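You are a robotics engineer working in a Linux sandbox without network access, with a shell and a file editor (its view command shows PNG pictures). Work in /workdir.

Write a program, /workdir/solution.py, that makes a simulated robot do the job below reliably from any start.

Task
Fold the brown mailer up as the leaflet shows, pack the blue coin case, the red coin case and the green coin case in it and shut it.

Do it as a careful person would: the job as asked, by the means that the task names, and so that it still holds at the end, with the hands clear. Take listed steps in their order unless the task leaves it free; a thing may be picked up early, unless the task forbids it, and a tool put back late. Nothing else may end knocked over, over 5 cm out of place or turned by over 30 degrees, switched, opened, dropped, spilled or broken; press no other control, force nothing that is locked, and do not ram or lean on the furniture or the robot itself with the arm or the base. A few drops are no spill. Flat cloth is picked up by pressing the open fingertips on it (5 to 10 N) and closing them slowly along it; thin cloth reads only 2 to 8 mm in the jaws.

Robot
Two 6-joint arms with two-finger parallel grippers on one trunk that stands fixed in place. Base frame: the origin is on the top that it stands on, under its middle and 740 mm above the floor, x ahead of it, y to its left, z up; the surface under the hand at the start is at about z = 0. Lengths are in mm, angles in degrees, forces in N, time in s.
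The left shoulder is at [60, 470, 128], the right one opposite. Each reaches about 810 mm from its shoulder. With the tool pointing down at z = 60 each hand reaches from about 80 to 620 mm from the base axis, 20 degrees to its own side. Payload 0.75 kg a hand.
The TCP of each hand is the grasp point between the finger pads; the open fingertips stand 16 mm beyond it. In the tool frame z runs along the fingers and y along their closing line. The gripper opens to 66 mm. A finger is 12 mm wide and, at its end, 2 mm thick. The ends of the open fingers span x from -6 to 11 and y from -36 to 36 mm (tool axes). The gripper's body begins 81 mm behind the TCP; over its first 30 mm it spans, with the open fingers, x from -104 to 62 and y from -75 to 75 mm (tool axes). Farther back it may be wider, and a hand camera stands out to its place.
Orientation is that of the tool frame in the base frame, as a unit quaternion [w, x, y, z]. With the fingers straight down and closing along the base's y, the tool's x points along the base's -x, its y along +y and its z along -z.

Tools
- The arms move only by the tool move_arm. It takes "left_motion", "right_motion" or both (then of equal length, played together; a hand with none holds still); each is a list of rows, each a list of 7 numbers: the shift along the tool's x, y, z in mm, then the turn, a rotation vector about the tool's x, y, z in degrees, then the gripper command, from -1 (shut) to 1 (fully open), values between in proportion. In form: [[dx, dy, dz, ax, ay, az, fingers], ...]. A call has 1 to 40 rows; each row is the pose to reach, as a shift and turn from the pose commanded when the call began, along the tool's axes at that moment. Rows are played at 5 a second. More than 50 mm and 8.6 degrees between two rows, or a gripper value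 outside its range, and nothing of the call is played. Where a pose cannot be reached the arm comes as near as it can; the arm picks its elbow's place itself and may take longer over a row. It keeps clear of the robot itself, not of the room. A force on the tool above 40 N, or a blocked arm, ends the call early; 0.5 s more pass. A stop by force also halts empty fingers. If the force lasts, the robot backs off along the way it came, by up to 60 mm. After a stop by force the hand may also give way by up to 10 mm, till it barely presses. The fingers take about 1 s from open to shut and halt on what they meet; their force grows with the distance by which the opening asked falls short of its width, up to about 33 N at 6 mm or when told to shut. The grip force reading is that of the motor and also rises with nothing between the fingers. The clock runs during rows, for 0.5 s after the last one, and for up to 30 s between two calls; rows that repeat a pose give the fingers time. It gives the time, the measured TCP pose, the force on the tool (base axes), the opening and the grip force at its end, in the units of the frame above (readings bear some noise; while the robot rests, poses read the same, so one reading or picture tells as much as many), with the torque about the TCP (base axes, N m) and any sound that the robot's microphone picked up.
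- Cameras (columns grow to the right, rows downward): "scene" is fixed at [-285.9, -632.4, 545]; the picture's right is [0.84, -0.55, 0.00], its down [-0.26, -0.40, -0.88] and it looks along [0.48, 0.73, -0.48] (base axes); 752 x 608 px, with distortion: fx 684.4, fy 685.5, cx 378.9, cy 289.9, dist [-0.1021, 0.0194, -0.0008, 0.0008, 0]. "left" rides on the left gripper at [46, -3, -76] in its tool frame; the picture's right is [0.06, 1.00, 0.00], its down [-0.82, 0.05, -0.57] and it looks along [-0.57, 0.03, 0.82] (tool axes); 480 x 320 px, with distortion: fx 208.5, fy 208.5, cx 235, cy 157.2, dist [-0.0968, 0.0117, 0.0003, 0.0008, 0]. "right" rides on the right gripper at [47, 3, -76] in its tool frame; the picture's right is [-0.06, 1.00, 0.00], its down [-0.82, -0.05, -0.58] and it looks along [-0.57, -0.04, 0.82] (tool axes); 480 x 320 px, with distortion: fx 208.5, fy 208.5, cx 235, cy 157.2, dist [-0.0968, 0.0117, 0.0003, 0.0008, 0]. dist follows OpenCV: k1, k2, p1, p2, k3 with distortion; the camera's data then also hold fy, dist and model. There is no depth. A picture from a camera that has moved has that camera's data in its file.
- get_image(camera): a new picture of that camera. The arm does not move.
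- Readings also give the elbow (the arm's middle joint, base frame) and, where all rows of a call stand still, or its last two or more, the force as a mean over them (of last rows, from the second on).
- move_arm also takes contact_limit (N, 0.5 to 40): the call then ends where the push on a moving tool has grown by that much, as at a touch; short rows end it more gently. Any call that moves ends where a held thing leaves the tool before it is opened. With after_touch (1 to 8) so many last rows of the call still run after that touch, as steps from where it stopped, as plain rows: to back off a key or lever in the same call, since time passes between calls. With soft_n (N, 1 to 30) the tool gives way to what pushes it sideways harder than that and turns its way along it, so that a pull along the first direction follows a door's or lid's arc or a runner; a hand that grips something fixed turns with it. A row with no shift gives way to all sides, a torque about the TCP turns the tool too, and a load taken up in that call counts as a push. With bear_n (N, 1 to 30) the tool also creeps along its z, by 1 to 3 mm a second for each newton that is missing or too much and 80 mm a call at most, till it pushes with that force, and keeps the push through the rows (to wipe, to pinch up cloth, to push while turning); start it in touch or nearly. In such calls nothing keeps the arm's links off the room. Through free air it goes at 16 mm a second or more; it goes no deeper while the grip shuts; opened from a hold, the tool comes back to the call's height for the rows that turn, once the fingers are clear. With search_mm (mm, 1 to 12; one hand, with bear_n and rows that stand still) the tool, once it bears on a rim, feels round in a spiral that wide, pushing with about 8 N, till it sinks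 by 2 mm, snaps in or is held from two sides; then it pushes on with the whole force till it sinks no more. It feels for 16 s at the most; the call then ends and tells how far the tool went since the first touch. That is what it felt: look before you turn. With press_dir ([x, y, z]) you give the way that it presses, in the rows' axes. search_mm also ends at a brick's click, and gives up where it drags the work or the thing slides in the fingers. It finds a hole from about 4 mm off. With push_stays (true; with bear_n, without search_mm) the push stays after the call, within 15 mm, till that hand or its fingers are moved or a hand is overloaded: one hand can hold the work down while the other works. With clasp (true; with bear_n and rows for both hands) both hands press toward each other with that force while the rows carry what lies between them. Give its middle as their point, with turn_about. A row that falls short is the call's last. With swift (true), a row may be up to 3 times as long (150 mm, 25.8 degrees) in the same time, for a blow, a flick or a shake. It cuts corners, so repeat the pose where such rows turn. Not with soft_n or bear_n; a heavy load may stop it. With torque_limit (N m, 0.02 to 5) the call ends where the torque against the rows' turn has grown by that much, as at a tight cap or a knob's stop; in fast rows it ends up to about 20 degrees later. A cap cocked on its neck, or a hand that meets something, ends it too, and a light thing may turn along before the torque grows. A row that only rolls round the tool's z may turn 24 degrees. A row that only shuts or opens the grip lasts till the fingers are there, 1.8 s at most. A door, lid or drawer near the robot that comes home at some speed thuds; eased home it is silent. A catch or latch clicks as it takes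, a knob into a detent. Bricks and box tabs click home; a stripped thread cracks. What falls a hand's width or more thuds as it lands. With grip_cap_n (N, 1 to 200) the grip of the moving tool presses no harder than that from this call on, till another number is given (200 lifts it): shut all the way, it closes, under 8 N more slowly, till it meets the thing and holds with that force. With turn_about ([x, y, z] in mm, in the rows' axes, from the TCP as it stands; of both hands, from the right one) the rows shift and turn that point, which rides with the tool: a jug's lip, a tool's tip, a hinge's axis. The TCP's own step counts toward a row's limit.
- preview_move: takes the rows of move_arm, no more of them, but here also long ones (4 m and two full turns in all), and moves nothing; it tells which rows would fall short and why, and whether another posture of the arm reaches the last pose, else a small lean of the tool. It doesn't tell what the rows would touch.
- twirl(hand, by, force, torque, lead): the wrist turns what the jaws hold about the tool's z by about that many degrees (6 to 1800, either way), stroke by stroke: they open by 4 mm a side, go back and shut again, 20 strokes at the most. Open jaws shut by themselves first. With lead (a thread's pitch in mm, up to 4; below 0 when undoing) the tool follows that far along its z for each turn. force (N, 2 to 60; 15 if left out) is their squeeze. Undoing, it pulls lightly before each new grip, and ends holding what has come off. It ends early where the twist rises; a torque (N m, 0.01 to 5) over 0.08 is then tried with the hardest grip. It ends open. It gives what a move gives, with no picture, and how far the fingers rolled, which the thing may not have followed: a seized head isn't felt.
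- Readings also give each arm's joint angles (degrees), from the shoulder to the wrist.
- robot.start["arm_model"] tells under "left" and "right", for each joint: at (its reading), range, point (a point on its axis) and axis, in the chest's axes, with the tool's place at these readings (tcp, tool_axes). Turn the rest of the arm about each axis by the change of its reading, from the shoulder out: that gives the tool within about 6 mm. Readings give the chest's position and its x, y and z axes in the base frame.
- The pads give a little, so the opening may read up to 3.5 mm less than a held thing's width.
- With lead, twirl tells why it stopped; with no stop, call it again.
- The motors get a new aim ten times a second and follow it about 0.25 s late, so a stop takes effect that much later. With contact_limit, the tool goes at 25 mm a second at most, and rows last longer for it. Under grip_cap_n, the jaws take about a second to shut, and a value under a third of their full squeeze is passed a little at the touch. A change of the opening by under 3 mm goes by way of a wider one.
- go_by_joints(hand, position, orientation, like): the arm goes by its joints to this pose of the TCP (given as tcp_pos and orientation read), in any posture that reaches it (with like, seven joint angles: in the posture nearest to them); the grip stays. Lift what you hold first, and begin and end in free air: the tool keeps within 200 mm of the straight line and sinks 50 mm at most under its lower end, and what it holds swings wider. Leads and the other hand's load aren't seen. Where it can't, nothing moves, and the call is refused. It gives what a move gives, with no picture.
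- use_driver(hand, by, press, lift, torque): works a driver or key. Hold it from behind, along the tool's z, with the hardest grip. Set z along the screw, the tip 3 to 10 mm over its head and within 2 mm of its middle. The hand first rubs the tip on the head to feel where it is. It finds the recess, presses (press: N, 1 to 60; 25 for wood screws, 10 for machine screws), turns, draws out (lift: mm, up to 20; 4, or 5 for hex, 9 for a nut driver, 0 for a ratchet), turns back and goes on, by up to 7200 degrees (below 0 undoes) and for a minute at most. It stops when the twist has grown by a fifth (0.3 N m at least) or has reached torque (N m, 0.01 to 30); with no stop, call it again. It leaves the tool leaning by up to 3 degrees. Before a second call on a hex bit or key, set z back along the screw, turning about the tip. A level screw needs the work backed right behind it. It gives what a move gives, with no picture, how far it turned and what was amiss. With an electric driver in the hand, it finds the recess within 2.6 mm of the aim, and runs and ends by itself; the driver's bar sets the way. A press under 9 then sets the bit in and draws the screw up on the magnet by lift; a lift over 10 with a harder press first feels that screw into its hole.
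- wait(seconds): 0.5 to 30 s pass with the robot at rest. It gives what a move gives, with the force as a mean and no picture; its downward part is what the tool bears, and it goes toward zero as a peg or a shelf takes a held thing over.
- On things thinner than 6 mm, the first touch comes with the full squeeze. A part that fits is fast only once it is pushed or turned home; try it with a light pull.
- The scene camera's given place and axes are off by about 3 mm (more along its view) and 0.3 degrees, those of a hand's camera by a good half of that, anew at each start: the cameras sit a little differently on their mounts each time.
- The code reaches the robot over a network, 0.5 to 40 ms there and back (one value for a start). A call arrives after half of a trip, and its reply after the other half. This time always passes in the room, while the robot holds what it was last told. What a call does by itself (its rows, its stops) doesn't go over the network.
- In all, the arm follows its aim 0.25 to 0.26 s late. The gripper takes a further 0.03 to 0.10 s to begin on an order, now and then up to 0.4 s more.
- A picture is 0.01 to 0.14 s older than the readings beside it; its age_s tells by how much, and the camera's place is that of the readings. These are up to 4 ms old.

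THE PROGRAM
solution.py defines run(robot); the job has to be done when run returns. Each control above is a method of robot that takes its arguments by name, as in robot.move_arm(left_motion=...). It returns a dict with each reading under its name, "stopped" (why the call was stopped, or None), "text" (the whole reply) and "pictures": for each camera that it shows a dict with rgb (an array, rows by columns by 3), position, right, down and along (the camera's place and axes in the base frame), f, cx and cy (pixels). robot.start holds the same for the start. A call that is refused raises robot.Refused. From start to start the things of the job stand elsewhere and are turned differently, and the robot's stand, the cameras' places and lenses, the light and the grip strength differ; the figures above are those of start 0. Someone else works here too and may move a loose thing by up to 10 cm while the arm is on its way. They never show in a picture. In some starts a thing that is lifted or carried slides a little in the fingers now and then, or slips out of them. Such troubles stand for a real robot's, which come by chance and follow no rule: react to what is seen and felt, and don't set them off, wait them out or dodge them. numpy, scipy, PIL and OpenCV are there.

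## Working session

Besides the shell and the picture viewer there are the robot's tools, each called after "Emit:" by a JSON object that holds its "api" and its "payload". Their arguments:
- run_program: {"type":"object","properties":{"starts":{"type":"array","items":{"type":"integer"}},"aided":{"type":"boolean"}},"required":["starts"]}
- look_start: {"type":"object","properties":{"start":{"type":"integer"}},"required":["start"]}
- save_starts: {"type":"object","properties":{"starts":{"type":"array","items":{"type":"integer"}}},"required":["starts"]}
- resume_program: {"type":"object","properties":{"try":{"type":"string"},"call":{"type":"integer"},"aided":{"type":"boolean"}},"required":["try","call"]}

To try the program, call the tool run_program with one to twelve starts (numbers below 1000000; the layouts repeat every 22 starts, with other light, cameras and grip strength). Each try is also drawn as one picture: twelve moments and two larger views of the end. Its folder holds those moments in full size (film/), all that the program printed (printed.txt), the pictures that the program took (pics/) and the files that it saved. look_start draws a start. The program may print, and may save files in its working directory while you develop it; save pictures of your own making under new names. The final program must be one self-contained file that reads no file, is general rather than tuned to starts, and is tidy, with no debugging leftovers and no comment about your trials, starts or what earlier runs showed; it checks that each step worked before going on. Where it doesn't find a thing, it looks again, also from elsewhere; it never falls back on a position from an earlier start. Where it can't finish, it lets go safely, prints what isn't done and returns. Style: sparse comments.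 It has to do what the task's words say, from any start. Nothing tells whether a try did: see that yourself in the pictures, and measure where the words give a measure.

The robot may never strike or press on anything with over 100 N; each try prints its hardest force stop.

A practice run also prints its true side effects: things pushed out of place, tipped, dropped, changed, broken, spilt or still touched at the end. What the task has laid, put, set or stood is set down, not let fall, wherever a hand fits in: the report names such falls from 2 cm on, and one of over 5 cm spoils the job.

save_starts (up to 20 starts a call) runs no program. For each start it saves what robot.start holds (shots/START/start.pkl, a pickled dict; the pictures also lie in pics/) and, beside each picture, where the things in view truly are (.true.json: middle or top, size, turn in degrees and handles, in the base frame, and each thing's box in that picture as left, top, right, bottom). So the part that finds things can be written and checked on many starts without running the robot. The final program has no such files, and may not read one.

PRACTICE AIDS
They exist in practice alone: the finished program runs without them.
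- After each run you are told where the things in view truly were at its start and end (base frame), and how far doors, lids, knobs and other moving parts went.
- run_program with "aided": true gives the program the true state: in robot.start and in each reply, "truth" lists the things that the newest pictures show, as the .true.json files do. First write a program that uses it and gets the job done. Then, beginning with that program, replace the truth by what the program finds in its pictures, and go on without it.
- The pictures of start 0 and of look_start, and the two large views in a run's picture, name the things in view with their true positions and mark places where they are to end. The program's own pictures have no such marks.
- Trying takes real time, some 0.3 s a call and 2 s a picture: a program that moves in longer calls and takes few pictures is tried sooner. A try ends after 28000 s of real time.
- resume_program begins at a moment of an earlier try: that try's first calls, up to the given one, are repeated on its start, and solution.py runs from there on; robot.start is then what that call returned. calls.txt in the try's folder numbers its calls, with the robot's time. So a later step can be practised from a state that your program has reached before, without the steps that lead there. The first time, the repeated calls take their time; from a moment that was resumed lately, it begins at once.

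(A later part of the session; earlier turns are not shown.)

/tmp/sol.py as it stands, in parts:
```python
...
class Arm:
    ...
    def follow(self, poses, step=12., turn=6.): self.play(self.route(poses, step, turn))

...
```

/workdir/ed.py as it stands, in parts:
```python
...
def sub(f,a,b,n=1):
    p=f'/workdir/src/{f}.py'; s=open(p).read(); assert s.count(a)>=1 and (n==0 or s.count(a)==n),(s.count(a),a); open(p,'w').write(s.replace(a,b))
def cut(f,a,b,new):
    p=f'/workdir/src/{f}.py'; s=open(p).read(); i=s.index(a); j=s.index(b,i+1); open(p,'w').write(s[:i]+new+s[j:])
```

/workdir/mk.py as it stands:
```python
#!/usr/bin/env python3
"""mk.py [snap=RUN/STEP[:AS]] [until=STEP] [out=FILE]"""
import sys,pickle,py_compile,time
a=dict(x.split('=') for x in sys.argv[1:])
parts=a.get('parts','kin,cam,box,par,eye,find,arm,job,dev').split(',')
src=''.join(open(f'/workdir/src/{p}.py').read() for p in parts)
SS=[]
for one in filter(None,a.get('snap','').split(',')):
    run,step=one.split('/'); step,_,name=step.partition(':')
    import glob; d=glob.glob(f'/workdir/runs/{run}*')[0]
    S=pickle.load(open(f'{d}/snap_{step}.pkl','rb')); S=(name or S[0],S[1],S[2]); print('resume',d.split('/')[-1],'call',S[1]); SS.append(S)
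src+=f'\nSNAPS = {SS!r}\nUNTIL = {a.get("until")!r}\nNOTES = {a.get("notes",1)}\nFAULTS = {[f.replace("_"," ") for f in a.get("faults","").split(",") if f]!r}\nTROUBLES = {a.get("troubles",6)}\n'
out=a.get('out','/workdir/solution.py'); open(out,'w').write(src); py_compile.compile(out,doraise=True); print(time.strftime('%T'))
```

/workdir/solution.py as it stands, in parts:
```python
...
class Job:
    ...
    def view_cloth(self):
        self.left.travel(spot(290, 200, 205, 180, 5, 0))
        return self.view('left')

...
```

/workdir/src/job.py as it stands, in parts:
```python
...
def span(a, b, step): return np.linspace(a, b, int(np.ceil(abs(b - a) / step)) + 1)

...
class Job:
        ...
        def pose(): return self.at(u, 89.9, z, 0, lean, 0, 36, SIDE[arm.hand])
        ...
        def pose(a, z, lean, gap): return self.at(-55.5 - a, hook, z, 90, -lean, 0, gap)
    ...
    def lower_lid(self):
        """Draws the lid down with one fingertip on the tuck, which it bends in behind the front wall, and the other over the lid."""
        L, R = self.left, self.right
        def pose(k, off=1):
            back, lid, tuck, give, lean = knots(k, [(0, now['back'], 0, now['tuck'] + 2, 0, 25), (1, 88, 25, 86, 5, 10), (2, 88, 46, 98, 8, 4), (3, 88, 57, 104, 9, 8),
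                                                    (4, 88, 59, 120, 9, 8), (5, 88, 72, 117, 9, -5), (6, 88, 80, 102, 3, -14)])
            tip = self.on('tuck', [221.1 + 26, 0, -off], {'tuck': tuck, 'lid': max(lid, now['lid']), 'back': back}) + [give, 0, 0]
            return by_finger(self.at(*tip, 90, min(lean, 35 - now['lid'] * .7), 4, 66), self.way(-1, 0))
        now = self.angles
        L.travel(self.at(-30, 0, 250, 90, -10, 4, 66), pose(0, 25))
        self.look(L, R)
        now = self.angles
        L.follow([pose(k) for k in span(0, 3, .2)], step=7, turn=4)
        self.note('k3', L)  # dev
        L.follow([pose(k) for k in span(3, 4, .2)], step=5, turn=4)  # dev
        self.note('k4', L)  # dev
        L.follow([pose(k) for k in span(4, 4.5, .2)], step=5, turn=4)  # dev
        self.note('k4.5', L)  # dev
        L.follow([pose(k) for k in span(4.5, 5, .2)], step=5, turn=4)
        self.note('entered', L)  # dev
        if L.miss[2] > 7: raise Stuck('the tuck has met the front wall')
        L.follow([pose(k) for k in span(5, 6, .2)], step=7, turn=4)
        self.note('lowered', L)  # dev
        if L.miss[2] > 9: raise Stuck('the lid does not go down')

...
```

```bash
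cd /workdir; cat src/arm.py src/dev.py; cat final.py; cat sm.sh; cat src/box.py
```

```text
FRICTION = np.array([.18, .45, .52, .16, .19, .2])
COMPLY = np.array([.25, .14, .16, .23, .23, .5])
SAG = np.array([[0, 0, 0, 0], [-.98, -.87, -.15, -.26], [0, -.3, -.14, .4], [0, 0, -.92, -.16], [0, 0, -.39, -.19], [0, 0, 0, .85]])
TIP = np.array([2.5, 0, 16])

class Stuck(Exception):
    pass

def levers(hand, q):
    pts, axes, p, R = chain(hand, q)
    links = np.array([pts[2] - pts[1], pts[3] - pts[2], p - pts[3], R[:, 0] * 100])
    return axes @ np.cross(links, [0, 0, -1]).T / 300

def jaw(gap): return float(np.clip(gap / 33 - 1, -1, 1))

class Arm:
    """A pose is x, y, z of the point between the fingertips, the three angles of held(), the opening and the force
    that the tips are to exert. The soft joints are led ahead of their aim by their sag, their friction and that force."""

    def __init__(self, rig, hand):
        self.rig, self.hand = rig, hand
        self.offset, self.lean = np.zeros((2, 6))
        self.aim = np.array([0, 0, 0, 100 * SIDE[hand], 0, 0, 66., 0, 0, 0])
        self.resync()

    def resync(self):
        self.cmd, self.q_aim = self.tcp, self.q
        self.aim = np.r_[self.pose, self.aim[6], 0, 0, 0]

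    @property
    def tcp(self):
        r = self.rig.last
        return np.array(r[self.hand + '_tcp_pos']), q2R(r[self.hand + '_orientation'])

    @property
    def q(self): return read_joints(self.rig.last, self.hand)

    @property
    def pose(self): return self.pose_at(self.q)

    def pose_at(self, q):
        p, R = fk(self.hand, q + self.offset)
        w = -R[:, 2]
        lean = w[:2] / max(np.hypot(*w[:2]), 1e-9) * np.degrees(np.arccos(np.clip(w[2], -1, 1)))
        x = vec2R([-lean[1], lean[0], 0]).T @ R[:, 0]
        cam = (np.degrees(np.arctan2(x[1], x[0])) - self.aim[3] + 180) % 360 - 180 + self.aim[3]
        return np.r_[p + R @ TIP, cam, lean]

    def calibrate(self, offset):
        self.offset = offset
        self.aim[:6] = self.pose_at(self.q_aim)

    @property
    def gap(self): return self.rig.last[self.hand + '_finger_gap']

    @property
    def force(self): return np.array(self.rig.last[self.hand + '_ft_force'])

    @property
    def bearing(self): return self.aim[9] < 0

    @property
    def miss(self): return self.pose[:3] - self.aim[:3]

    def solve(self, x, like):
        R = held(*x[3:6])
        q = ik(self.hand, x[:3] - R @ TIP, R, like)
        if q is None or (q - self.offset < LIMITS[:, 0] + 1).any() or (q - self.offset > LIMITS[:, 1] - 1).any():
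            raise Stuck(f'the {self.hand} arm cannot reach {np.round(x[:6])}')
        return q - self.offset

    def led(self, q, load=(0, 0, 0)):
        push = COMPLY * (load @ jacobian(self.hand, q)[:3]) / 1000
        lever = levers(self.hand, q)
        friction = FRICTION + [0, .56 * abs(lever[1] @ [1, .7, .3, 0]), 0, 0, 0, 0]
        return fk(self.hand, q + (SAG * lever).sum(1) + friction * self.lean + push)

    def heed(self, reply):
        self.rig.read(reply)
        if reply['stopped'] or 'out of reach' in reply['text']:
            self.resync()
            raise Stuck(str(reply['stopped'] or 'out of reach'))

    def swing(self, x):
        """Goes by the joints, which also ties later rows to a known commanded pose."""
        q = self.solve(x, self.q_aim)
        self.lean = np.clip((q - self.q_aim) / .15, -1, 1)
        p, R = self.led(q)
        self.heed(self.rig.robot.go_by_joints(hand=self.hand, position=p.tolist(), orientation=R2q(R), like=np.insert(q, 2, 0).tolist()))
        self.cmd, self.q_aim, self.aim = (p, R), q, np.r_[x[:6], self.aim[6], 0, 0, 0]

    def route(self, poses, step=12., turn=6., ease=False):
        """Rows of even pace from the present aim through these poses."""
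        way = np.array([self.aim, *poses], float)
        d = np.diff(way, axis=0)
        spin = [np.linalg.norm(rvec(held(*a[3:6]).T @ held(*(a[3:6] + e[3:6] / 8)))) * 8 for a, e in zip(way, d)]
        cost = np.max([np.linalg.norm(d[:, :3], axis=1) / step, np.array(spin) / turn, np.abs(d[:, 6]) / 16], 0)
        s = np.r_[0, np.cumsum(cost + 1e-6)]
        pace = np.ones(max(1, int(np.ceil(s[-1] - 1e-3))))
        if ease: pace = np.r_[.4, pace, .35]
        return list(np.array([np.interp(np.cumsum(pace) / pace.sum() * s[-1], s, c) for c in way.T]).T)

    def commands(self, rows):
        qs = [self.q_aim]
        for x in rows:
            qs.append(self.solve(x, qs[-1]))
        out = []
        for q, x in zip(qs[1:], rows):
            self.lean = np.clip(self.lean + (q - self.q_aim) / .15, -1, 1)
            self.q_aim, self.aim = q, np.array(x, float)
            out.append((*self.led(q, x[7:]), jaw(x[6])))
        return out

    def even(self, commands, step, turn):
        """Splits commands that lie too far apart for one row."""
        a, out = self.cmd, []
        for b in commands:
            d, w = b[0] - a[0], rvec(a[1].T @ b[1])
            n = max(1, int(np.ceil(max(np.linalg.norm(d) / step, np.linalg.norm(w) / turn))))
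            out += [(a[0] + d * k / n, a[1] @ vec2R(w * k / n), b[2]) for k in range(1, n + 1)]
            a = b
        return out

    def play(self, rows, swift=False):
        commands = self.even(self.commands(rows), *((140, 25) if swift else (48, 8.4)))
        for i in range(0, len(commands), 40):
            (p0, R0), part = self.cmd, commands[i:i + 40]
            motion = [[*map(float, R0.T @ (p - p0)), *map(float, rvec(R0.T @ R)), g] for p, R, g in part]
            self.heed(self.rig.robot.move_arm(**{self.hand + '_motion': motion}, swift=swift))
            self.cmd = part[-1][:2]

    def follow(self, poses, step=12., turn=6.): self.play(self.route(poses, step, turn))

    def travel(self, *poses): self.play(self.route(poses, 42, 13, True), swift=True)

    def moved(self, dx=0., dy=0., dz=0., gap=None):
        x = self.aim.copy()
        x[:3] += dx, dy, dz
        if gap is not None: x[6] = gap
        return x

    def press(self, z, force):
        """Comes down on a surface at about this height and goes on pressing on it."""
        while self.force[2] < 7 or self.pose[2] > z + 6:
            if self.aim[2] < z - 22: raise Stuck(f'the {self.hand} hand found nothing to press on')
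            self.follow([self.moved(dz=-1.5)])
        self.rig.robot.say('      touch', self.hand, round(self.pose[2] - z, 1), round(self.aim[2] - z, 1), self.force)  # dev
        self.bear(self.pose[2], force)
        for _ in range(4):
            if self.force[2] < force / 2: self.follow([self.moved(dz=-2)])

    def drag(self, move):
        """Slides what the hand presses on. Sliding away from the shoulder adds to the push."""
        way = unit(move)
        force = [0, 0, 10 * way @ unit(self.pose[:2] - SHOULDER[self.hand][:2]) - 17]
        self.follow([np.r_[self.aim[:7], force], np.r_[self.moved(*move * 1.15 + 3 * way)[:7], force]], step=16)

    def bear(self, z, force):
        x = np.r_[self.aim[:2], z, self.aim[3:9], -force]
        self.q_aim = self.solve(x, self.q_aim)
        self.follow([x])

    def unload(self, dz=8.):
        x = self.moved()
        x[2], x[7:] = max(x[2], self.pose[2]) + dz, 0
        return x

class Rig:
    """Both arms, the latest readings, and the number of clicks heard so far."""
    def __init__(self, robot):
        self.robot, self.last, self.clicks = robot, robot.start, 0
        self.left, self.right = Arm(self, 'left'), Arm(self, 'right')

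    def read(self, reply):
        self.last = reply
        self.clicks += sum(line.count('click') for line in reply['text'].split('\n') if line.startswith('heard'))
        return reply

import pickle, base64, traceback, inspect, time
np.set_printoptions(precision=1, suppress=True, linewidth=200)
def key_of(k):
    k = k.replace('brown mailer ', '')
    s = 1 if k.startswith('left ') else -1 if k.startswith('right ') else 0
    n = k.split(' ', 1)[1] if s else k
    n = {'outer wall': 'outer', 'inner wall': 'inner', 'wall top': 'top', 'lid wing': 'wing', 'back wall': 'back', 'front wall': 'front', 'tuck flap': 'tuck'}.get(n, n)
    return (n, s) if s else n
def nm(k): return k if isinstance(k, str) else 'RL'[k[1] > 0] + {'back ear': 'be', 'front ear': 'fe'}.get(k[0], k[0])
class Spy:
    def __init__(self, robot):
        self._r = robot; self.start = robot.start; self.Refused = robot.Refused
        self.log = [('start', {}, robot.start)]; self.n = 0; self.t = robot.start.get('t')
        self.out = open('notes.txt', 'w'); self.marks = []; self.seen = {}; self.shown = {}; self.troubles = 0; SPY.append(self)
    def __getattr__(self, name):
        f = getattr(self._r, name)
        def g(**kw):
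            r = f(**kw); self.n += 1; self.t = r.get('t') or self.t
            self.log.append((name, kw, r))
            for t in r.get('truth') or []: self.seen[t['name']] = t
            for l in r['text'].split('\n'):
                if not l.startswith(('left_', 'right_', 't:', 'chest', 'taken', 'stops so far')) and 'joints allow' not in l and l.strip() and not l.startswith('truth'): self.say('   #', self.n, l[:200])
            return r
        return g
    def say(self, *a):
        print(*a, file=self.out, flush=True)
    def save(self):
        pickle.dump(self.log, open('log.pkl', 'wb')); pickle.dump(self.marks, open('marks.pkl', 'wb'))
def where():
    return '<'.join(f.function for f in inspect.stack()[2:] if isinstance(f.frame.f_locals.get('self'), Job) and f.function not in ('look', 'attempt', 'log', 'note', '<lambda>'))
def describe(self, tag, est):
    spy = self.robot; seen, spy.seen = spy.seen, {}
    m = seen.get('brown mailer'); B = rz(self.place[2]); line = f'[{spy.n}] {tag} {self.place.round(0)}'
    if m:
        line += f" d{self.place - [*m['centre'][:2], (m['yaw'] + 270) % 360 - 180]}" + (f" tilt {m['tilt']}" if m['tilt'] else '')
    for k, t in sorted(seen.items()):
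        if 'now' in t and k.startswith('brown mailer'):
            k = key_of(k); e = self.angles[k]; new = abs(t['now'] - spy.shown.get(k, 0)) > 1.5
            if new: spy.shown[k] = t['now']
            if est and abs(e - t['now']) > 2.5: line += f" {nm(k)}={t['now']:.0f}!{e:.0f}"
            elif new: line += f" {nm(k)}={t['now']:.0f}"
        if 'case' in k and m and np.hypot(*(np.array(t['centre'][:2]) - m['centre'][:2])) < 120:
            now = np.r_[B.T @ (np.array(t['centre']) - [*m['centre'][:2], 0]), (t['yaw'] - m['yaw']) % 180 - 90, t['tilt']].round()
            if np.abs(now - spy.shown.get(k, 999)).max() > 2: line += f" {k.split()[0]}{now}"; spy.shown[k] = now
    for a in (self.left, self.right):
        if not est and a.aim[2] < 170 or np.abs(a.miss).max() > 4: line += f" | {a.hand[0]} miss{B.T @ a.miss} F{(B.T @ a.force).round(0)} g{a.gap}"
    spy.marks.append((spy.n, tag, self.tracker.x.copy(), est))
    return line.replace('[ ', '[').replace('. ', ' ').replace('.]', ']').replace('  ', ' ').replace('  ', ' ')
def dev_log(self, found):
    T = self.tracker
    fits = getattr(T, 'fits', [])
    self.robot.say(describe(self, where(), True), f"q={T.quality[0]}/{T.quality[1]:.2f}", '' if found else 'LOST', *[f'{f[0]:.0f}' for f in fits if len(fits) > 1])
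def dev_note(self, tag, *arms):
    if NOTES:
        for a in arms: self.robot.get_image(camera=a.hand)
        self.robot.say(describe(self, '  ' + tag, False))
    if tag in FAULTS: FAULTS.remove(tag); raise Stuck('injected at ' + tag)
def dev_trouble(self, e):
    self.robot.say('TROUBLE', repr(e), ' '.join(f'{f.name}:{f.lineno}' for f in traceback.extract_tb(e.__traceback__)[1:]))
    for c in ('scene', 'left', 'right'): self.robot.get_image(camera=c)
    self.robot.say(describe(self, 'trouble', False))
    self.robot.troubles += 1
    if self.robot.troubles > TROUBLES: raise SystemError('too many troubles')
def dev_case(self, colour, place, *more):
    t = self.robot.seen.get(colour + ' coin case'); self.robot.seen = {}
    self.robot.say(f'[{self.robot.n}]   case', colour, place, t and (t['centre'], t['yaw']), *[round(m, 2) for m in more])
def dev_tray(self, place):
    t = self.robot.seen.get('grey goods tray'); self.robot.seen = {}
    self.robot.say(f'[{self.robot.n}]   tray', place, t and (t['centre'], t['yaw']), round(float(max(find_tray.fits)[0]), 2))
Job.log_tray = dev_tray
Job.log, Job.note, Job.log_case, Job.trouble = dev_log, dev_note, dev_case, dev_trouble
_print = print
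def print(*a, **k):
    _print(*a, **k)
    if not k and SPY and str(a[0]).startswith("While"): SPY[0].say(*a)
SPY = []
def snap(job):
    d = {k: v for k, v in job.__dict__.items() if k not in ('robot', 'rig', 'left', 'right', 'tracker')}
    d['arms'] = {a.hand: {k: v for k, v in a.__dict__.items() if k != 'rig'} for a in (job.left, job.right)}
    d['last'] = {k: v for k, v in job.rig.last.items() if k not in ('pictures', 'truth')}
    d['heard'] = job.rig.clicks
    d['tracker'] = job.tracker.x, job.tracker.P
    return pickle.dumps(d)
def run(robot):
    spy = Spy(robot); job = Job(spy); table = {k.replace(' ', '_'): v for k, v in job.steps().items()}; steps = list(table)
    SNAP = SNAPS and min(SNAPS, key=lambda S: abs(pickle.loads(base64.b64decode(S[2]))['last'].get('t', 0) - (robot.start.get('t') or 0)) * bool(robot.start.get('t')) + sum(np.abs(np.subtract(pickle.loads(base64.b64decode(S[2]))['last'][h + '_tcp_pos'], robot.start[h + '_tcp_pos'])).sum() for h in HANDS))
    if SNAP:
        d = pickle.loads(base64.b64decode(SNAP[2])); spy.n = SNAP[1]; steps = steps[steps.index(SNAP[0]):]
        for h, a in d.pop('arms').items(): getattr(job, h).__dict__.update(a)
        job.rig.last = d.pop('last'); job.rig.clicks = d.pop('heard', 0); d.pop('clicks', 0); job.tracker.x, job.tracker.P = d.pop('tracker'); job.__dict__.update(d)
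    t0 = time.time()
    try:
        for s in steps:
            open(f'snap_{s}.pkl', 'wb').write(pickle.dumps((s, spy.n, base64.b64encode(snap(job)).decode())))
            spy.say('==', s, spy.n, spy.t, round(time.time() - t0))
            if s == UNTIL: break
            if not job.attempt(table[s]): spy.say('GAVE UP', s); print('GAVE UP', s); break
        else: open('snap_end.pkl', 'wb').write(pickle.dumps(('end', spy.n, base64.b64encode(snap(job)).decode()))); spy.say('== end', spy.n, spy.t)
    except Exception as e:
        spy.say('ERROR', repr(e), ' '.join(f'{f.name}:{f.lineno}' for f in traceback.extract_tb(e.__traceback__)[1:])); print('ERROR', e)
        try:
            for c in ('scene', 'left', 'right'): spy.get_image(camera=c)
            spy.say(describe(job, 'error', False))
        except Exception: pass
    spy.save()
    return job
#!/usr/bin/env python3
"""Builds the final solution.py (or the file given)."""
import sys,re,ast,py_compile
HEAD='''"""Folds the mailer, packs the three coin cases in it and shuts it.

Lengths are in mm, angles in degrees and forces in N. The mailer is tracked as a hinged model whose
edges are fitted to the pictures; the same fit calibrates the soft arms.
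"""
import copy

import cv2
import numpy as np
from scipy.ndimage import gaussian_filter1d
from scipy.spatial.transform import Rotation as Rot
'''
lines=[]
for p in 'kin,cam,box,par,eye,find,arm,job'.split(','):
    lines+=['']+[l.rstrip() for l in open(f'/workdir/src/{p}.py') if not l.rstrip().endswith('# dev') and not re.match(r'(import|from) ',l)]
src='\n'.join(lines)+'\n'
tree=ast.parse(src); L=src.split('\n'); out=[]; prev=None; end=0
for node in tree.body:
    start=min([node.lineno]+[d.lineno for d in getattr(node,'decorator_list',[])])-1
    between=L[end:start]; notes=[l for l in between if l.strip()]
    block=isinstance(node,(ast.FunctionDef,ast.ClassDef))
    gap=2 if block or prev else 1 if (prev is None or '' in between) else 0
    out+=['']*gap+notes+L[start:node.end_lineno]; prev=block; end=node.end_lineno
src=HEAD+'\n'.join(out)+'\n'
path=sys.argv[1] if len(sys.argv)>1 else '/workdir/solution.py'
open(path,'w').write(src); py_compile.compile(path,doraise=True)
tree=ast.parse(src)
used={n.id for n in ast.walk(tree) if isinstance(n,ast.Name) and isinstance(n.ctx,ast.Load)}|{n.attr for n in ast.walk(tree) if isinstance(n,ast.Attribute) and isinstance(n.ctx,ast.Load)}
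defs={n.name for n in ast.walk(tree) if isinstance(n,(ast.FunctionDef,ast.ClassDef))}|{n.id for n in ast.walk(tree) if isinstance(n,ast.Name) and isinstance(n.ctx,ast.Store)}|{n.attr for n in ast.walk(tree) if isinstance(n,ast.Attribute) and isinstance(n.ctx,ast.Store)}
print('unused:',sorted(defs-used-{'run','__init__','_'}))
for f in ast.walk(tree):
    if isinstance(f,ast.FunctionDef):
        st={n.id for n in ast.walk(f) if isinstance(n,ast.Name) and isinstance(n.ctx,ast.Store)}|{a.arg for a in f.args.args}
        ld={n.id for n in ast.walk(f) if isinstance(n,ast.Name) and isinstance(n.ctx,ast.Load)}
        if st-ld-{'_','self'}: print('  local',f.name,st-ld-{'_','self'})
print(len(src.split('\n')),'lines; longest',max(map(len,src.split('\n'))), '; dev words:',re.findall(r'\.say|\.note\(|\.log|truth|pickle|open\(',src))
#!/bin/bash
for d in runs/$1_*; do echo "$d: $(grep -c TROUBLE $d/notes.txt) troubles; $(grep -o 'blue\[[^]]*\]' $d/notes.txt | tail -1) $(grep -o 'red\[[^]]*\]' $d/notes.txt | tail -1) $(grep -o 'green\[[^]]*\]' $d/notes.txt | tail -1); clicks $(grep -o click $d/notes.txt | wc -l); weak $(grep -c weak $d/notes.txt); $(grep '   #' $d/notes.txt | grep -v click | cut -c1-110 | head -3 | tr '\n' '|')"; done

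def both(half): return half + [(u, -v) for u, v in half[::-1]]

def blank():
    """Each panel's parent, a point on its crease, the way out from it, and its outline, all on the flat blank.
    u runs toward the lid and v to the left of that."""
    notch = [(-112.3, 10), (-105, 7), (-102, 0.01)]
    panels = {
        'base': (None, None, None, both([(-55.5, 93.4), (55.5, 93.4)])),
        'front': ('base', (-55.5, 0), (-1, 0), both([(-55.5, 89.8), (-112.3, 89.8)] + notch)),
        'back': ('base', (55.5, 0), (1, 0), both([(55.5, 89.8), (113.4, 89.8)])),
        'lid': ('back', (113.4, 0), (1, 0), both([(113.4, 82), (221.1, 82)])),
        'tuck': ('lid', (221.1, 0), (1, 0), both([(221.1, 76.5), (255, 76.5), (266.5, 71.5), (272, 60)]))}
    for s in (1, -1):
        def add(name, parent, v, outline):
            panels[name, s] = (parent, (0, s * v), (0, s), [(a, s * b) for a, b in outline])
        ear = [(58.5, 89.8), (58.5, 137.7), (62, 141.2), (94, 141.2), (109, 116), (111, 89.8)]
        add('back ear', 'back', 89.8, ear)
        add('front ear', 'front', 89.8, [(-a, b) for a, b in ear])
        add('outer', 'base', 93.4, [(-56.8, 93.4), (-56.8, 151.2), (56.8, 151.2), (56.8, 93.4)])
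        add('top', ('outer', s), 151.2, [(-52.5, 151.2), (-52.5, 158.2), (52.5, 158.2), (52.5, 151.2)])
        add('inner', ('top', s), 158.2, [(-52.5, 158.2), (-50.5, 214), (-39, 214), (-38, 216.6), (-20, 216.6), (-19, 214),
                                         (19, 214), (20, 216.6), (38, 216.6), (39, 214), (50.5, 214), (52.5, 158.2)])
        add('wing', 'lid', 82, [(117, 82), (117.5, 90), (120, 96), (129.5, 108), (146, 120), (162.5, 132.3), (197.6, 132.3), (216, 82)])
    return panels

PANELS = blank()
CARD = 3.
SLOTS = [[(a * u, b * v) for u, v in ((17, 84.5), (41, 84.5), (41, 88.5), (17, 88.5))] for a in (1, -1) for b in (1, -1)]

def fold(angles):
    """For each panel, the turn and shift that take it from the flat blank to its place at these angles."""
    out = {}
    for name, (parent, at, way, _) in PANELS.items():
        if parent is None:
            out[name] = np.eye(3), np.zeros(3)
            continue
        A, t = out[parent]
        h = np.array([*at, CARD / 2])
        R = rot([way[1], -way[0], 0], angles.get(name, 0))
        out[name] = A @ R, t + A @ (h - R @ h)
    return out

def held(cam, lu=0, lv=0):
    """A hand that points down with its camera toward this bearing, then leans its wrist toward +u and +v."""
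    return vec2R([-lv, lu, 0]) @ rz(cam) @ np.diag([1., -1, -1])
```

```bash
cd /workdir; ./mk.py snap=073_start42/shutting_the_lid,073_start125/shutting_the_lid,073_start85/shutting_the_lid,073_start128/shutting_the_lid,073_start26/shutting_the_lid troubles=2
```

```text
resume 073_start42 call 378
resume 073_start125 call 358
resume 073_start85 call 358
resume 073_start128 call 362
resume 073_start26 call 367
12:27:52
```

Emit:
{"api": "resume_program", "payload": {"try": "073_start42", "call": 378, "aided": true}}

```text
start 42: the program ran to its end; ended at 581 s after 40 calls; force stops 0; side effects: none; picture: runs/074_start42/film.png
truly, at the start (base frame, mm): brown mailer middle [69.0, 282.0, 2.0], turned -85.0 degrees; blue coin case middle [216.0, 29.0, 12.0], turned -175.0 degrees; brown mailer inside top [73.0, 282.0, 3.0], turned -85.0 degrees; red coin case middle [219.0, -56.0, 12.0], turned 177.0 degrees; green coin case middle [222.0, -141.0, 12.0], turned -172.0 degrees; microphone middle [465.0, -480.0, 96.0], turned -90.0 degrees; ring light middle [465.0, -380.0, 126.0], turned -90.0 degrees; red plug middle [336.0, -479.0, 6.0], turned 0.0 degrees; red plug middle [290.0, -479.0, 6.0], turned 0.0 degrees; yellow lead middle [225.0, -482.0, 3.0]; full nickel tube middle [415.0, 512.0, 42.0], turned 90.0 degrees; full nickel tube middle [415.0, 575.0, 42.0], turned 90.0 degrees; white push cap middle [350.0, 512.0, 7.0], turned 90.0 degrees; white push cap middle [350.0, 575.0, 7.0], turned 90.0 degrees; full nickel tube middle [415.0, 637.0, 42.0], turned 90.0 degrees; brown mailer left lid wing middle [227.0, 400.0, 2.0], turned to 0.0 degrees (shut 90.0, open 0.0)
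truly, at the end (base frame, mm): grey goods tray middle [221.0, -60.0, 6.0], turned 175.0 degrees; brown mailer right wall top middle [202.0, 120.0, 60.0], turned to 78.6 degrees (shut 90.0, open 0.0); brown tray middle [460.0, -130.0, 15.0], turned -90.0 degrees; brown mailer right outer wall middle [201.0, 117.0, 31.0], turned to 89.6 degrees (shut 90.0, open 0.0); brown mailer right inner wall middle [204.0, 124.0, 32.0], turned to 100.5 degrees (shut 90.0, open 0.0); brown mailer right lid wing middle [207.0, 130.0, 37.0], turned to 96.9 degrees (shut 90.0, open 0.0); brown mailer right front ear middle [172.0, 131.0, 31.0], turned to 89.5 degrees (shut 90.0, open 0.0); brown mailer front wall middle [179.0, 225.0, 30.0], turned to 86.8 degrees (shut 90.0, open 0.0); brown mailer tuck flap middle [183.0, 223.0, 31.0], turned to 88.3 degrees (shut 90.0, open 0.0); brown mailer lid middle [234.0, 205.0, 58.0], turned to 91.0 degrees (shut 90.0, open 0.0); brown mailer back wall middle [285.0, 187.0, 31.0], turned to 90.4 degrees (shut 90.0, open 0.0); brown mailer left inner wall middle [262.0, 287.0, 32.0], turned to 98.2 degrees (shut 90.0, open 0.0); yellow plug middle [248.0, -356.0, 6.0], turned 0.0 degrees; yellow plug middle [202.0, -356.0, 6.0], turned 0.0 degrees; red cloth middle [432.0, 230.0, 10.0], its own corners [[387.0, 423.0, 1.0], [374.0, 37.0, 1.0], [503.0, 37.0, 1.0], [478.0, 425.0, 2.0]], 41% lying open; ring light middle [465.0, -380.0, 126.0], turned -90.0 degrees
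truly, parts that move: brown mailer left lid wing turns from 90 (shut) to 0 (open) degrees: 0 at the start, 0 to 168.2 on the way, 97.3 at the end; brown mailer right outer wall turns from 90 (shut) to 0 (open) degrees: -0 at the start, -1.2 to 90.5 on the way, 89.6 at the end; brown mailer back wall turns from 90 (shut) to 0 (open) degrees: -0 at the start, -0 to 148.4 on the way, 90.4 at the end; brown mailer front wall turns from 90 (shut) to 0 (open) degrees: 0 at the start, 0 to 142.1 on the way, 86.8 at the end; brown mailer right front ear turns from 90 (shut) to 0 (open) degrees: -0 at the start, -15.8 to 164.3 on the way, 89.5 at the end; brown mailer lid turns from 90 (shut) to 0 (open) degrees: -0 at the start, -0 to 91.1 on the way, 91 at the end; brown mailer right lid wing turns from 90 (shut) to 0 (open) degrees: 0 at the start, -0.1 to 167.5 on the way, 96.9 at the end; brown mailer left back ear turns from 90 (shut) to 0 (open) degrees: 0 at the start, -28.5 to 156.1 on the way, 89.5 at the end
```

```bash
cd /workdir; cat runs/074_start42/notes.txt
```

```text
== shutting_the_lid 378 524.9 0
[381] lower_lid<shut_lid [203 124 -18] d[-0.2 0.9 0.6] blue[0 28 11 -2 0] back=84 front=87 Lbe=89!93 Lfe=90 Lwing=97 lid=7 Rbe=90 Rfe=90 Rinner=100 Rwing=97 Router=90 tuck=53 green[-0 -3 27 -90 0] red[-0 -31 11 0 0] | r miss[0.2 -0 5.4] F[2 6 -1] g49.9 q=114/0.65 
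[383] k3 [203 124 -18] d[-1.2 3.9 0.6] lid=58 tuck=100 | l miss[-4.3 -1.3 1.2] F[-3 -1 7] g66.0 | r miss[1.1 -0.1 6.3] F[3 4 -2] g49.9
[385] k4 [203 124 -18] d[-3.2 5.9 1.6] lid=60 tuck=109 | l miss[-5.3 -2.1 2 ] F[-9 7 3] g66.0 | r miss[3.4 -0.2 6.3] F[4 5 -2] g49.9
[387] k4.5 [203 124 -18] d[-4.2 6.9 1.6] back=86 | l miss[-2.4 -1.4 3.5] F[4 -6 3] g66.0 | r miss[4.3 -0.2 6.4] F[4 5 -1] g49.9
[389] entered [203 124 -18] d[-4.2 6.9 1.6] lid=68 | l miss[-2.2 -1 3.1] F[3 -6 4] g66.0 | r miss[4.3 -0.2 6.5] F[3 4 -2] g49.9
[391] lowered [203 124 -18] d[-3.2 5.9 1.6] back=89 lid=72 Rtop=79 tuck=102 | l miss[1.3 -0.2 4.1] F[4 -5 2] g66.0 | r miss[1.6 0.3 7 ] F[3 4 -1] g49.9
[393] pressed [203 124 -18] d[0.8 3.9 1.6] lid=91 tuck=88 | l miss[0.8 1 -0.7] F[-4 3 2] g66.0 | r miss[0.5 0.2 7.4] F[2 5 -1] g49.9
[400] check<shut_lid [202 122 -19] d[0.4 1.5 0.7] Lbe=90!93 Ltop=81 tuck=88!93 | r miss[0.1 1.1 5.2] F[1 3 -3] g49.9 q=213/0.74  51 27 36
== putting_the_tray_back 400 554.2 63
[406] check<put_tray_back [231 206 -19] d[-2.2 0.7 1.1] Lbe=90!93 Linner=98 q=97/0.70  19 11 7
[408]   tray [ 218. -162.  176.] ([215.0, -160.0, 6.0], 176.0) 0.58
      touch right 1.3 0.5 [-0.6  1.   7.1]
[414] tray dragged [231 206 -19] d[-2.2 0.7 1.1] | l miss[-1.1 0.5 4.7] F[1 -3 -0] g66.0 | r miss[2.8 -3.8 -0.7] F[ 2 -13 9] g0.0
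[418]   tray [224. -60. 174.] ([221.0, -60.0, 6.0], 175.0) 0.59
== end 418 580.7
```

Emit:
{"api": "resume_program", "payload": {"try": "073_start125", "call": 358, "aided": true}}

```text
start 125: the program ran to its end; ended at 545 s after 22 calls; force stops 0; side effects: none; picture: runs/075_start125/film.png
truly, at the start (base frame, mm): brown mailer middle [59.0, 179.0, 2.0], turned -101.0 degrees; blue coin case middle [59.0, -228.0, 12.0], turned -98.0 degrees; brown mailer inside top [63.0, 178.0, 3.0], turned -101.0 degrees; red coin case middle [142.0, -244.0, 12.0], turned -106.0 degrees; green coin case middle [226.0, -259.0, 12.0], turned -95.0 degrees; brown mailer right lid wing middle [204.0, 45.0, 2.0], turned to 0.0 degrees (shut 90.0, open 0.0); brown mailer tuck flap middle [301.0, 130.0, 2.0], turned to -0.0 degrees (shut 90.0, open 0.0); brown tray middle [460.0, -230.0, 15.0], turned -90.0 degrees; brown mailer lid middle [223.0, 146.0, 2.0], turned to -0.0 degrees (shut 90.0, open 0.0); brown mailer right back ear middle [118.0, 51.0, 2.0], turned to 0.0 degrees (shut 90.0, open 0.0); ring light middle [465.0, -480.0, 126.0], turned -90.0 degrees; red cloth middle [432.0, 130.0, 10.0], its own corners [[387.0, 323.0, 1.0], [374.0, -62.0, 1.0], [503.0, -63.0, 1.0], [478.0, 325.0, 2.0]], 41% lying open; brown mailer back wall middle [142.0, 162.0, 2.0], turned to -0.0 degrees (shut 90.0, open 0.0); brown mailer left lid wing middle [244.0, 247.0, 2.0], turned to 0.0 degrees (shut 90.0, open 0.0); brown mailer right outer wall middle [35.0, 59.0, 2.0], turned to -0.0 degrees (shut 90.0, open 0.0); brown mailer right inner wall middle [22.0, -4.0, 2.0], turned to 0.0 degrees (shut 90.0, open 0.0)
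truly, at the end (base frame, mm): brown mailer back wall middle [247.0, 113.0, 31.0], turned to 91.3 degrees (shut 90.0, open 0.0); brown mailer lid middle [196.0, 130.0, 60.0], turned to 88.6 degrees (shut 90.0, open 0.0); brown mailer tuck flap middle [145.0, 147.0, 34.0], turned to 90.8 degrees (shut 90.0, open 0.0); brown mailer right wall top middle [167.0, 45.0, 60.0], turned to 80.9 degrees (shut 90.0, open 0.0); brown mailer front wall middle [142.0, 148.0, 30.0], turned to 88.0 degrees (shut 90.0, open 0.0); brown mailer right lid wing middle [169.0, 55.0, 39.0], turned to 95.9 degrees (shut 90.0, open 0.0); brown mailer right inner wall middle [168.0, 48.0, 32.0], turned to 98.3 degrees (shut 90.0, open 0.0); brown mailer left wall top middle [224.0, 216.0, 60.0], turned to 80.7 degrees (shut 90.0, open 0.0); brown mailer right outer wall middle [166.0, 42.0, 31.0], turned to 89.6 degrees (shut 90.0, open 0.0); brown mailer left inner wall middle [223.0, 212.0, 32.0], turned to 98.5 degrees (shut 90.0, open 0.0); brown mailer right front ear middle [136.0, 55.0, 30.0], turned to 89.5 degrees (shut 90.0, open 0.0); red cloth middle [432.0, 130.0, 10.0], its own corners [[387.0, 323.0, 1.0], [374.0, -62.0, 1.0], [503.0, -63.0, 1.0], [478.0, 325.0, 2.0]], 41% lying open; brown mailer left outer wall middle [225.0, 219.0, 31.0], turned to 89.6 degrees (shut 90.0, open 0.0); leaflet middle [619.0, 138.0, 133.0], turned -93.0 degrees; brown tray middle [460.0, -230.0, 15.0], turned -90.0 degrees; white push cap middle [350.0, 413.0, 7.0], turned 90.0 degrees
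truly, parts that move: brown mailer right lid wing turns from 90 (shut) to 0 (open) degrees: 0 at the start, 0 to 166.9 on the way, 95.9 at the end; brown mailer tuck flap turns from 90 (shut) to 0 (open) degrees: -0 at the start, -0 to 113.7 on the way, 90.8 at the end; brown mailer lid turns from 90 (shut) to 0 (open) degrees: -0 at the start, -0.1 to 88.6 on the way, 88.6 at the end; brown mailer right back ear turns from 90 (shut) to 0 (open) degrees: 0 at the start, -28.2 to 151.9 on the way, 89.5 at the end; brown mailer back wall turns from 90 (shut) to 0 (open) degrees: -0 at the start, -0 to 148.4 on the way, 91.3 at the end; brown mailer left lid wing turns from 90 (shut) to 0 (open) degrees: 0 at the start, -0.3 to 167.8 on the way, 96.9 at the end; brown mailer right outer wall turns from 90 (shut) to 0 (open) degrees: -0 at the start, -0.1 to 90.6 on the way, 89.6 at the end; brown mailer right inner wall turns from 90 (shut) to 0 (open) degrees: 0 at the start, 0 to 113.7 on the way, 98.3 at the end
```

```bash
cd /workdir; cat runs/075_start125/notes.txt; uptime; ps aux --sort=-%cpu | head -5
```

```text
== shutting_the_lid 358 515.3 0
[361] lower_lid<shut_lid [200 130 -18] d[4.5 -3.4 -0.1] blue[0 32 11 -1 0] back=84 Lbe=89 Linner=99 Lwing=97 lid=6 Rbe=89!95 Rfe=90!93 Rinner=98 Rwing=96 Router=90 Rtop=81 tuck=54 green[-1 1 27 1 0] red[ 2 -28 11 1 0] | r miss[-0.5 -1.1 6 ] F[2 5 -1] g50.5 q=131/0.65 
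[363] k3 [200 130 -18] d[2.5 -0.4 -0.1] back=87 front=88 Ltop=80 lid=55 tuck=104 | l miss[-3 -1.2 1.9] F[-1 -2 7] g66.1 | r miss[-0.6 -0.8 7.2] F[3 4 -2] g50.5
[365] k4 [200 130 -18] d[1.5 0.6 0.9] lid=57 tuck=114 | l miss[-4 -1.5 1.6] F[-9 6 3] g66.1 | r miss[0.8 -0.6 7.1] F[3 4 -2] g50.5
[367] k4.5 [200 130 -18] d[0.5 1.6 0.9] lid=59 tuck=111 | l miss[-3.1 -1.7 4.2] F[3 -7 4] g66.1 | r miss[1.9 -0.7 7.5] F[4 4 -2] g50.5
[369] entered [200 130 -18] d[0.5 1.6 0.9] lid=66 | l miss[-3 -1.6 3.2] F[2 -4 2] g66.1 | r miss[1.9 -0.7 7.7] F[3 4 -1] g50.5
[371] lowered [200 130 -18] d[0.5 1.6 0.9] back=90 Lfe=90 lid=69 tuck=104 | l miss[1.1 -0.8 4.1] F[5 -6 2] g66.1 | r miss[-0.5 -0.8 7.7] F[2 4 -2] g50.5
[373] pressed [200 130 -18] d[4.5 -0.4 0.9] lid=88 tuck=91 | l miss[0.9 0.6 -1.3] F[-4 4 2] g66.1 | r miss[-0.9 -0.7 8.1] F[2 3 -1] g50.5
[380] check<shut_lid [199 127 -19] d[3.8 -2.8 0.2] Rbe=90!95 tuck=91!93 | r miss[0.5 1 5.5] F[1 2 -3] g50.5 q=206/0.74  48 30 38
== putting_the_tray_back 380 544.6 57
== end 380 544.6
 13:04:21 up 18:48,  0 users,  load average: 0.01, 0.01, 0.00
USER       PID %CPU %MEM    VSZ   RSS TTY      STAT START   TIME COMMAND
root     16806  0.3  0.0      0     0 ?        I    11:29   0:21 [kdamond.0]
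root         1  0.3  0.3  67332 15064 ?        S<Ll Dec22   3:36 /process_api --firecracker-init --addr 0.0.0.0:2024 --max-ws-buffer-size 32768 --block-local-connections --log-vsock-port 5002 --control-vsock-port 5001 --listen-vsock-port 2024 --tcp-readiness-only --auth-required
root     17904  0.1  0.0      0     0 ?        I    13:03   0:00 [kworker/0:1-events]
```

```bash
cd /workdir; sed -n '/== freeing/,/== front_wall/p' runs/073_start115/notes.txt | cut -c1-260; cat runs/073_start115/calls.txt | head -5; ls runs/073_start115 | head -40
```

```text
== freeing_it_of_the_cloth 15 28.0 41
[17] free_of_cloth [125 248 5] d[-1.2 -1.6 0.6] q=173/0.67 
      touch left -4.4 -5.5 [ 1.4 -0.1  8.5]
      touch right 3.9 0.5 [0.7 3.4 7.6]
[39] unhook_cloth<free_of_cloth [81 257 -1] d[-1 -4.2 0.8] | r miss[5.4 -4 -0.2] F[0 5 6] g0.0 q=58/0.68  11 8 4 8 -4
      clinging 182 [[263.0, 48.0], [263.0, 44.0], [263.0, 46.0]]
      touch left -0.8 -2.5 [1.2 0.8 7.2]
[49] pinched [81 257 -1] d[-1 -3.2 -0.2] | l miss[0.1 0.9 -0.2] F[-1 -0 16] g2.0 | r miss[5.4 -4.7 -0.3] F[2 1 10] g0.0
[51] pulled [81 257 -1] d[-18 -7.2 -0.2] | l miss[6 2.5 2 ] F[-7 3 -1] g2.1 | r miss[7.8 -4.8 -0.1] F[3 2 8] g0.0
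[55] unhook_cloth<free_of_cloth [98 263 -1] d[-0.7 -1 -0.1] | r miss[7.7 -4.9 -0.2] F[2 3 11] g0.0 q=74/0.72  15 14 8 13 -11
      clinging 130 [[267.0, -72.0], [269.0, -70.0], [271.0, -66.0]]
      touch left -4.4 -5.5 [-0.9 -0.2  9.6]
[67] pinched [98 263 -1] d[-0.7 -1 -0.1] back=2 | l miss[1.3 0.8 0.1] F[3 -4 16] g2.1 | r miss[7.5 -5 -0.1] F[2 1 10] g0.0
[69] pulled [98 263 -1] d[-0.7 -1 -0.1] back=0 | l miss[8.1 2 2.5] F[-6 4 1] g2.0 | r miss[7.4 -5 -0 ] F[1 2 10] g0.0
[73] unhook_cloth<free_of_cloth [98 263 -1] d[-1 -1 -0.2] | r miss[7.4 -5 -0 ] F[2 -0 11] g0.0 q=74/0.70  14 8 11 10 -12
      clinging 65 [[275.0, -8.0], [275.0, -2.0], [275.0, 4.0]]
      touch left -4.1 -5.5 [ 0.6 -1.  10.3]
[85] pinched [98 263 -1] d[-1 -1 -0.2] | l miss[1.1 -0.7 0 ] F[2 -1 12] g2.4 | r miss[7.1 -4.9 -0.1] F[2 1 11] g0.0
[87] pulled [98 263 -1] d[-1 -1 -0.2] | l miss[8.6 2.4 3.7] F[-7 2 -0] g2.4 | r miss[7 -5 0] F[1 0 10] g0.0
[91] unhook_cloth<free_of_cloth [98 262 -1] d[-1.2 -1.8 -0.1] | r miss[6.9 -5 0 ] F[3 0 11] g0.0 q=73/0.71  14 11 11 12 -11
      clinging 15 [[275.0, 38.0], [275.0, 44.0], [275.0, 42.0]]
      touch left -3.8 -5.5 [-0.6  0.7  8.4]
[103] pinched [98 262 -1] d[-1.2 -1.8 -0.1] | l miss[1.8 2.3 -0.3] F[3 -0 15] g7.1 | r miss[6.6 -5 -0.1] F[1 0 12] g0.0
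[105] pulled [98 262 -1] d[-1.2 -1.8 -0.1] | l miss[6.7 2.5 3.7] F[-8 3 -0] g6.8 | r miss[6.6 -5 0 ] F[2 0 11] g0.0
TROUBLE Stuck('the cloth clings to the blank') free_of_cloth:1005 unhook_cloth:1050
[110] trouble [98 262 -1] d[-1.2 -1.8 -0.1] | l miss[0.3 -2 0.8] F[0 -0 -5] g49.8 | r miss[6.6 -5 0 ] F[2 -0 11] g0.0
[120] find_box [104 261 0] d[0.6 -1 0.3] q=168/0.66  28 -4 26 -5 0
[123] free_of_cloth [104 260 -0] d[0.7 -2 -0.1] q=166/0.68 
[125]   cloth 8 [343.  65.   3.]
      touch left -2.2 -4.0 [ 3.  -4.9 10. ]
[138]   cloth 0 
== front_wall 138 191.1 568
1 1.7 s go_by_joints
2 4.0 s go_by_joints
3 5.1 s move_arm
4 5.1 s get_image
5 10.1 s move_arm
calls.txt
film
film.png
log.pkl
marks.pkl
notes.txt
pics
printed.txt
snap_back_wall.pkl
snap_blue_coin_case.pkl
snap_end.pkl
snap_finding_the_mailer.pkl
snap_freeing_it_of_the_cloth.pkl
snap_front_wall.pkl
snap_green_coin_case.pkl
snap_left_back_ear.pkl
snap_left_front_ear.pkl
snap_left_wall.pkl
snap_left_wing.pkl
snap_making_room.pkl
snap_putting_the_tray_back.pkl
snap_red_coin_case.pkl
snap_right_back_ear.pkl
snap_right_front_ear.pkl
snap_right_wall.pkl
snap_right_wing.pkl
snap_shutting_the_lid.pkl
snap_tuck.pkl
snap_upright_back_wall.pkl
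solution.py
```

```bash
cd /workdir; python3 - <<'E'
from ed import *
cut('job',"        self.note('k3', L)  # dev\n","        self.note('entered', L)  # dev\n","""        self.note('k3', L)  # dev
        L.follow([pose(k) for k in span(3, 5, .2)], step=5, turn=4)
""")
E
grep -n "k3" -B3 -A10 src/job.py; cat ed.py
```

```text
896-        self.look(L, R)
897-        now = self.angles
898-        L.follow([pose(k) for k in span(0, 3, .2)], step=7, turn=4)
899:        self.note('k3', L)  # dev
900-        L.follow([pose(k) for k in span(3, 5, .2)], step=5, turn=4)
901-        self.note('entered', L)  # dev
902-        if L.miss[2] > 7: raise Stuck('the tuck has met the front wall')
903-        L.follow([pose(k) for k in span(5, 6, .2)], step=7, turn=4)
904-        self.note('lowered', L)  # dev
905-        if L.miss[2] > 9: raise Stuck('the lid does not go down')
906-
907-    def shut_lid(self):
908-        L, R = self.left, self.right
909-        def pose(total, lean, force):
"""Tiny patch helper: from ed import *; sub(file, old, new)"""
def sub(f,a,b,n=1):
    p=f'/workdir/src/{f}.py'; s=open(p).read(); assert s.count(a)>=1 and (n==0 or s.count(a)==n),(s.count(a),a); open(p,'w').write(s.replace(a,b))
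def cut(f,a,b,new):
    p=f'/workdir/src/{f}.py'; s=open(p).read(); i=s.index(a); j=s.index(b,i+1); open(p,'w').write(s[:i]+new+s[j:])
```

```bash
cd /workdir; python3 - <<'E'
from ed import *
sub('job',"""        L, R = self.left, self.right
        for _ in range(4):
            shot, _ = self.view_cloth()""","""        L, R = self.left, self.right
        for _ in range(6):
            shot, _ = self.view_cloth()""")
E
./final.py; sed -n 1,120p solution.py | cut -c1-200; grep -n "again" solution.py
```

```text
unused: []
1744 lines; longest 191 ; dev words: ['.log', '.log']
"""Folds the mailer, packs the three coin cases in it and shuts it.

Lengths are in mm, angles in degrees and forces in N. The mailer is tracked as a hinged model whose
edges are fitted to the pictures; the same fit calibrates the soft arms.
"""
import copy

import cv2
import numpy as np
from scipy.ndimage import gaussian_filter1d
from scipy.spatial.transform import Rotation as Rot


def rot(axis, deg):
    axis = np.asarray(axis, float)
    return Rot.from_rotvec(axis / np.linalg.norm(axis) * np.radians(deg)).as_matrix()


def ry(d):
    c, s = np.cos(np.radians(d)), np.sin(np.radians(d))
    return np.array([[c, 0, s], [0, 1, 0], [-s, 0, c]])


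def rz(d):
    c, s = np.cos(np.radians(d)), np.sin(np.radians(d))
    return np.array([[c, -s, 0], [s, c, 0], [0, 0, 1]])


def q2R(q): return Rot.from_quat([q[1], q[2], q[3], q[0]]).as_matrix()


def R2q(R):
    q = Rot.from_matrix(R).as_quat()
    return [float(q[3]), float(q[0]), float(q[1]), float(q[2])]


def rvec(R): return Rot.from_matrix(R).as_rotvec(degrees=True)


def vec2R(v): return Rot.from_rotvec(v, degrees=True).as_matrix()


def unit(v): return v / np.linalg.norm(v)


def cs(deg): return np.array([np.cos(np.radians(deg)), np.sin(np.radians(deg))])


SHOULDER = {'left': np.array([60., 470., 128.]), 'right': np.array([60., -470., 128.])}
SIDE = {'left': 1, 'right': -1}
UPPER, FORE, HAND, CRANK = 305.94, 300.0, 199.7, 11.31
LIMITS = np.array([[-175, 175], [-104, 70], [2, 178], [-175, 175], [-105, 126], [-175, 175]], float)


def chain(hand, q):
    """Points on the six joint axes, the axes, and the tool's pose."""
    s = SIDE[hand]
    A = rz(-s * q[0])
    p0 = SHOULDER[hand]
    elbow = p0 + A @ ry(q[1] + CRANK)[:, 2] * UPPER
    B = A @ ry(q[1] + q[2])
    wrist = elbow + B[:, 2] * FORE
    C = B @ rz(-s * q[3])
    D = C @ ry(q[4])
    R = D @ rz(-s * q[5])
    p = wrist + D[:, 2] * HAND
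    axes = np.array([[0, 0, -s], A[:, 1], A[:, 1], -s * B[:, 2], C[:, 1], -s * D[:, 2]])
    return np.array([p0, p0, elbow, wrist, wrist, wrist]), axes, p, R


def fk(hand, q): return chain(hand, q)[2:]


def jacobian(hand, q):
    pts, axes, p, _ = chain(hand, q)
    return np.vstack([np.cross(axes, p - pts).T, axes.T])


def ik(hand, p, R, like=None):
    s = SIDE[hand]
    w = np.asarray(p) - R[:, 2] * HAND - SHOULDER[hand]
    az = np.degrees(np.arctan2(w[1], w[0]))
    d = np.linalg.norm(w)
    if d > UPPER + FORE - 1: return None
    polar = np.degrees(np.arctan2(np.hypot(w[0], w[1]), w[2]))
    a = np.degrees(np.arccos(np.clip((UPPER ** 2 + d * d - FORE ** 2) / (2 * UPPER * d), -1, 1)))
    b = np.degrees(np.arccos(np.clip((FORE ** 2 + d * d - UPPER ** 2) / (2 * FORE * d), -1, 1)))
    q1 = polar - a - CRANK
    q2 = polar + b - q1
    M = (rz(az) @ ry(q1 + q2)).T @ R
    pitch = np.degrees(np.arccos(np.clip(M[2, 2], -1, 1)))
    r1 = np.degrees(np.arctan2(M[1, 2], M[0, 2]))
    r2 = np.degrees(np.arctan2(M[2, 1], -M[2, 0]))
    wrap = lambda x: (x + 180) % 360 - 180
    qs = [np.array([-s * az, q1, q2, -s * r1, pitch, -s * r2]),
          np.array([-s * az, q1, q2, wrap(-s * r1 + 180), -pitch, wrap(-s * r2 + 180)])]
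    return qs[0] if like is None else min(qs, key=lambda q: np.abs(q - like).sum())


def joints(reading, hand): return np.array(reading[hand + '_joint angles'])[[0, 1, 3, 4, 5, 6]]


def read_joints(reading, hand):
    q = joints(reading, hand)
    fine = ik(hand, np.array(reading[hand + '_tcp_pos']), q2R(reading[hand + '_orientation']), q)
    return q if fine is None or np.abs(fine - q).max() > 1.5 else fine


class Cam:
    """A picture with its lens; C holds the camera's right, down and along as columns."""
    def __init__(self, pic):
        self.rgb = np.asarray(pic['rgb'])
        self.p = np.array(pic['position'], float)
        u, _, vt = np.linalg.svd(np.array([pic['right'], pic['down'], pic['along']], float).T)
        self.C = u @ vt
        self.f = np.array([pic['f'], pic.get('fy', pic['f'])], float)
        self.c = np.array([pic['cx'], pic['cy']], float)
        self.dist = np.array(pic.get('dist', [0] * 5), float)
        self.h, self.w = self.rgb.shape[:2]

844:        self.table_edge, self.tray_home, self.again = None, None, 0
1331:        """Folding the first ear leans the back wall out; this stands it up again by that ear."""
1713:        for self.again in range(tries):
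1715:                if self.again and self.table_edge is not None:
```

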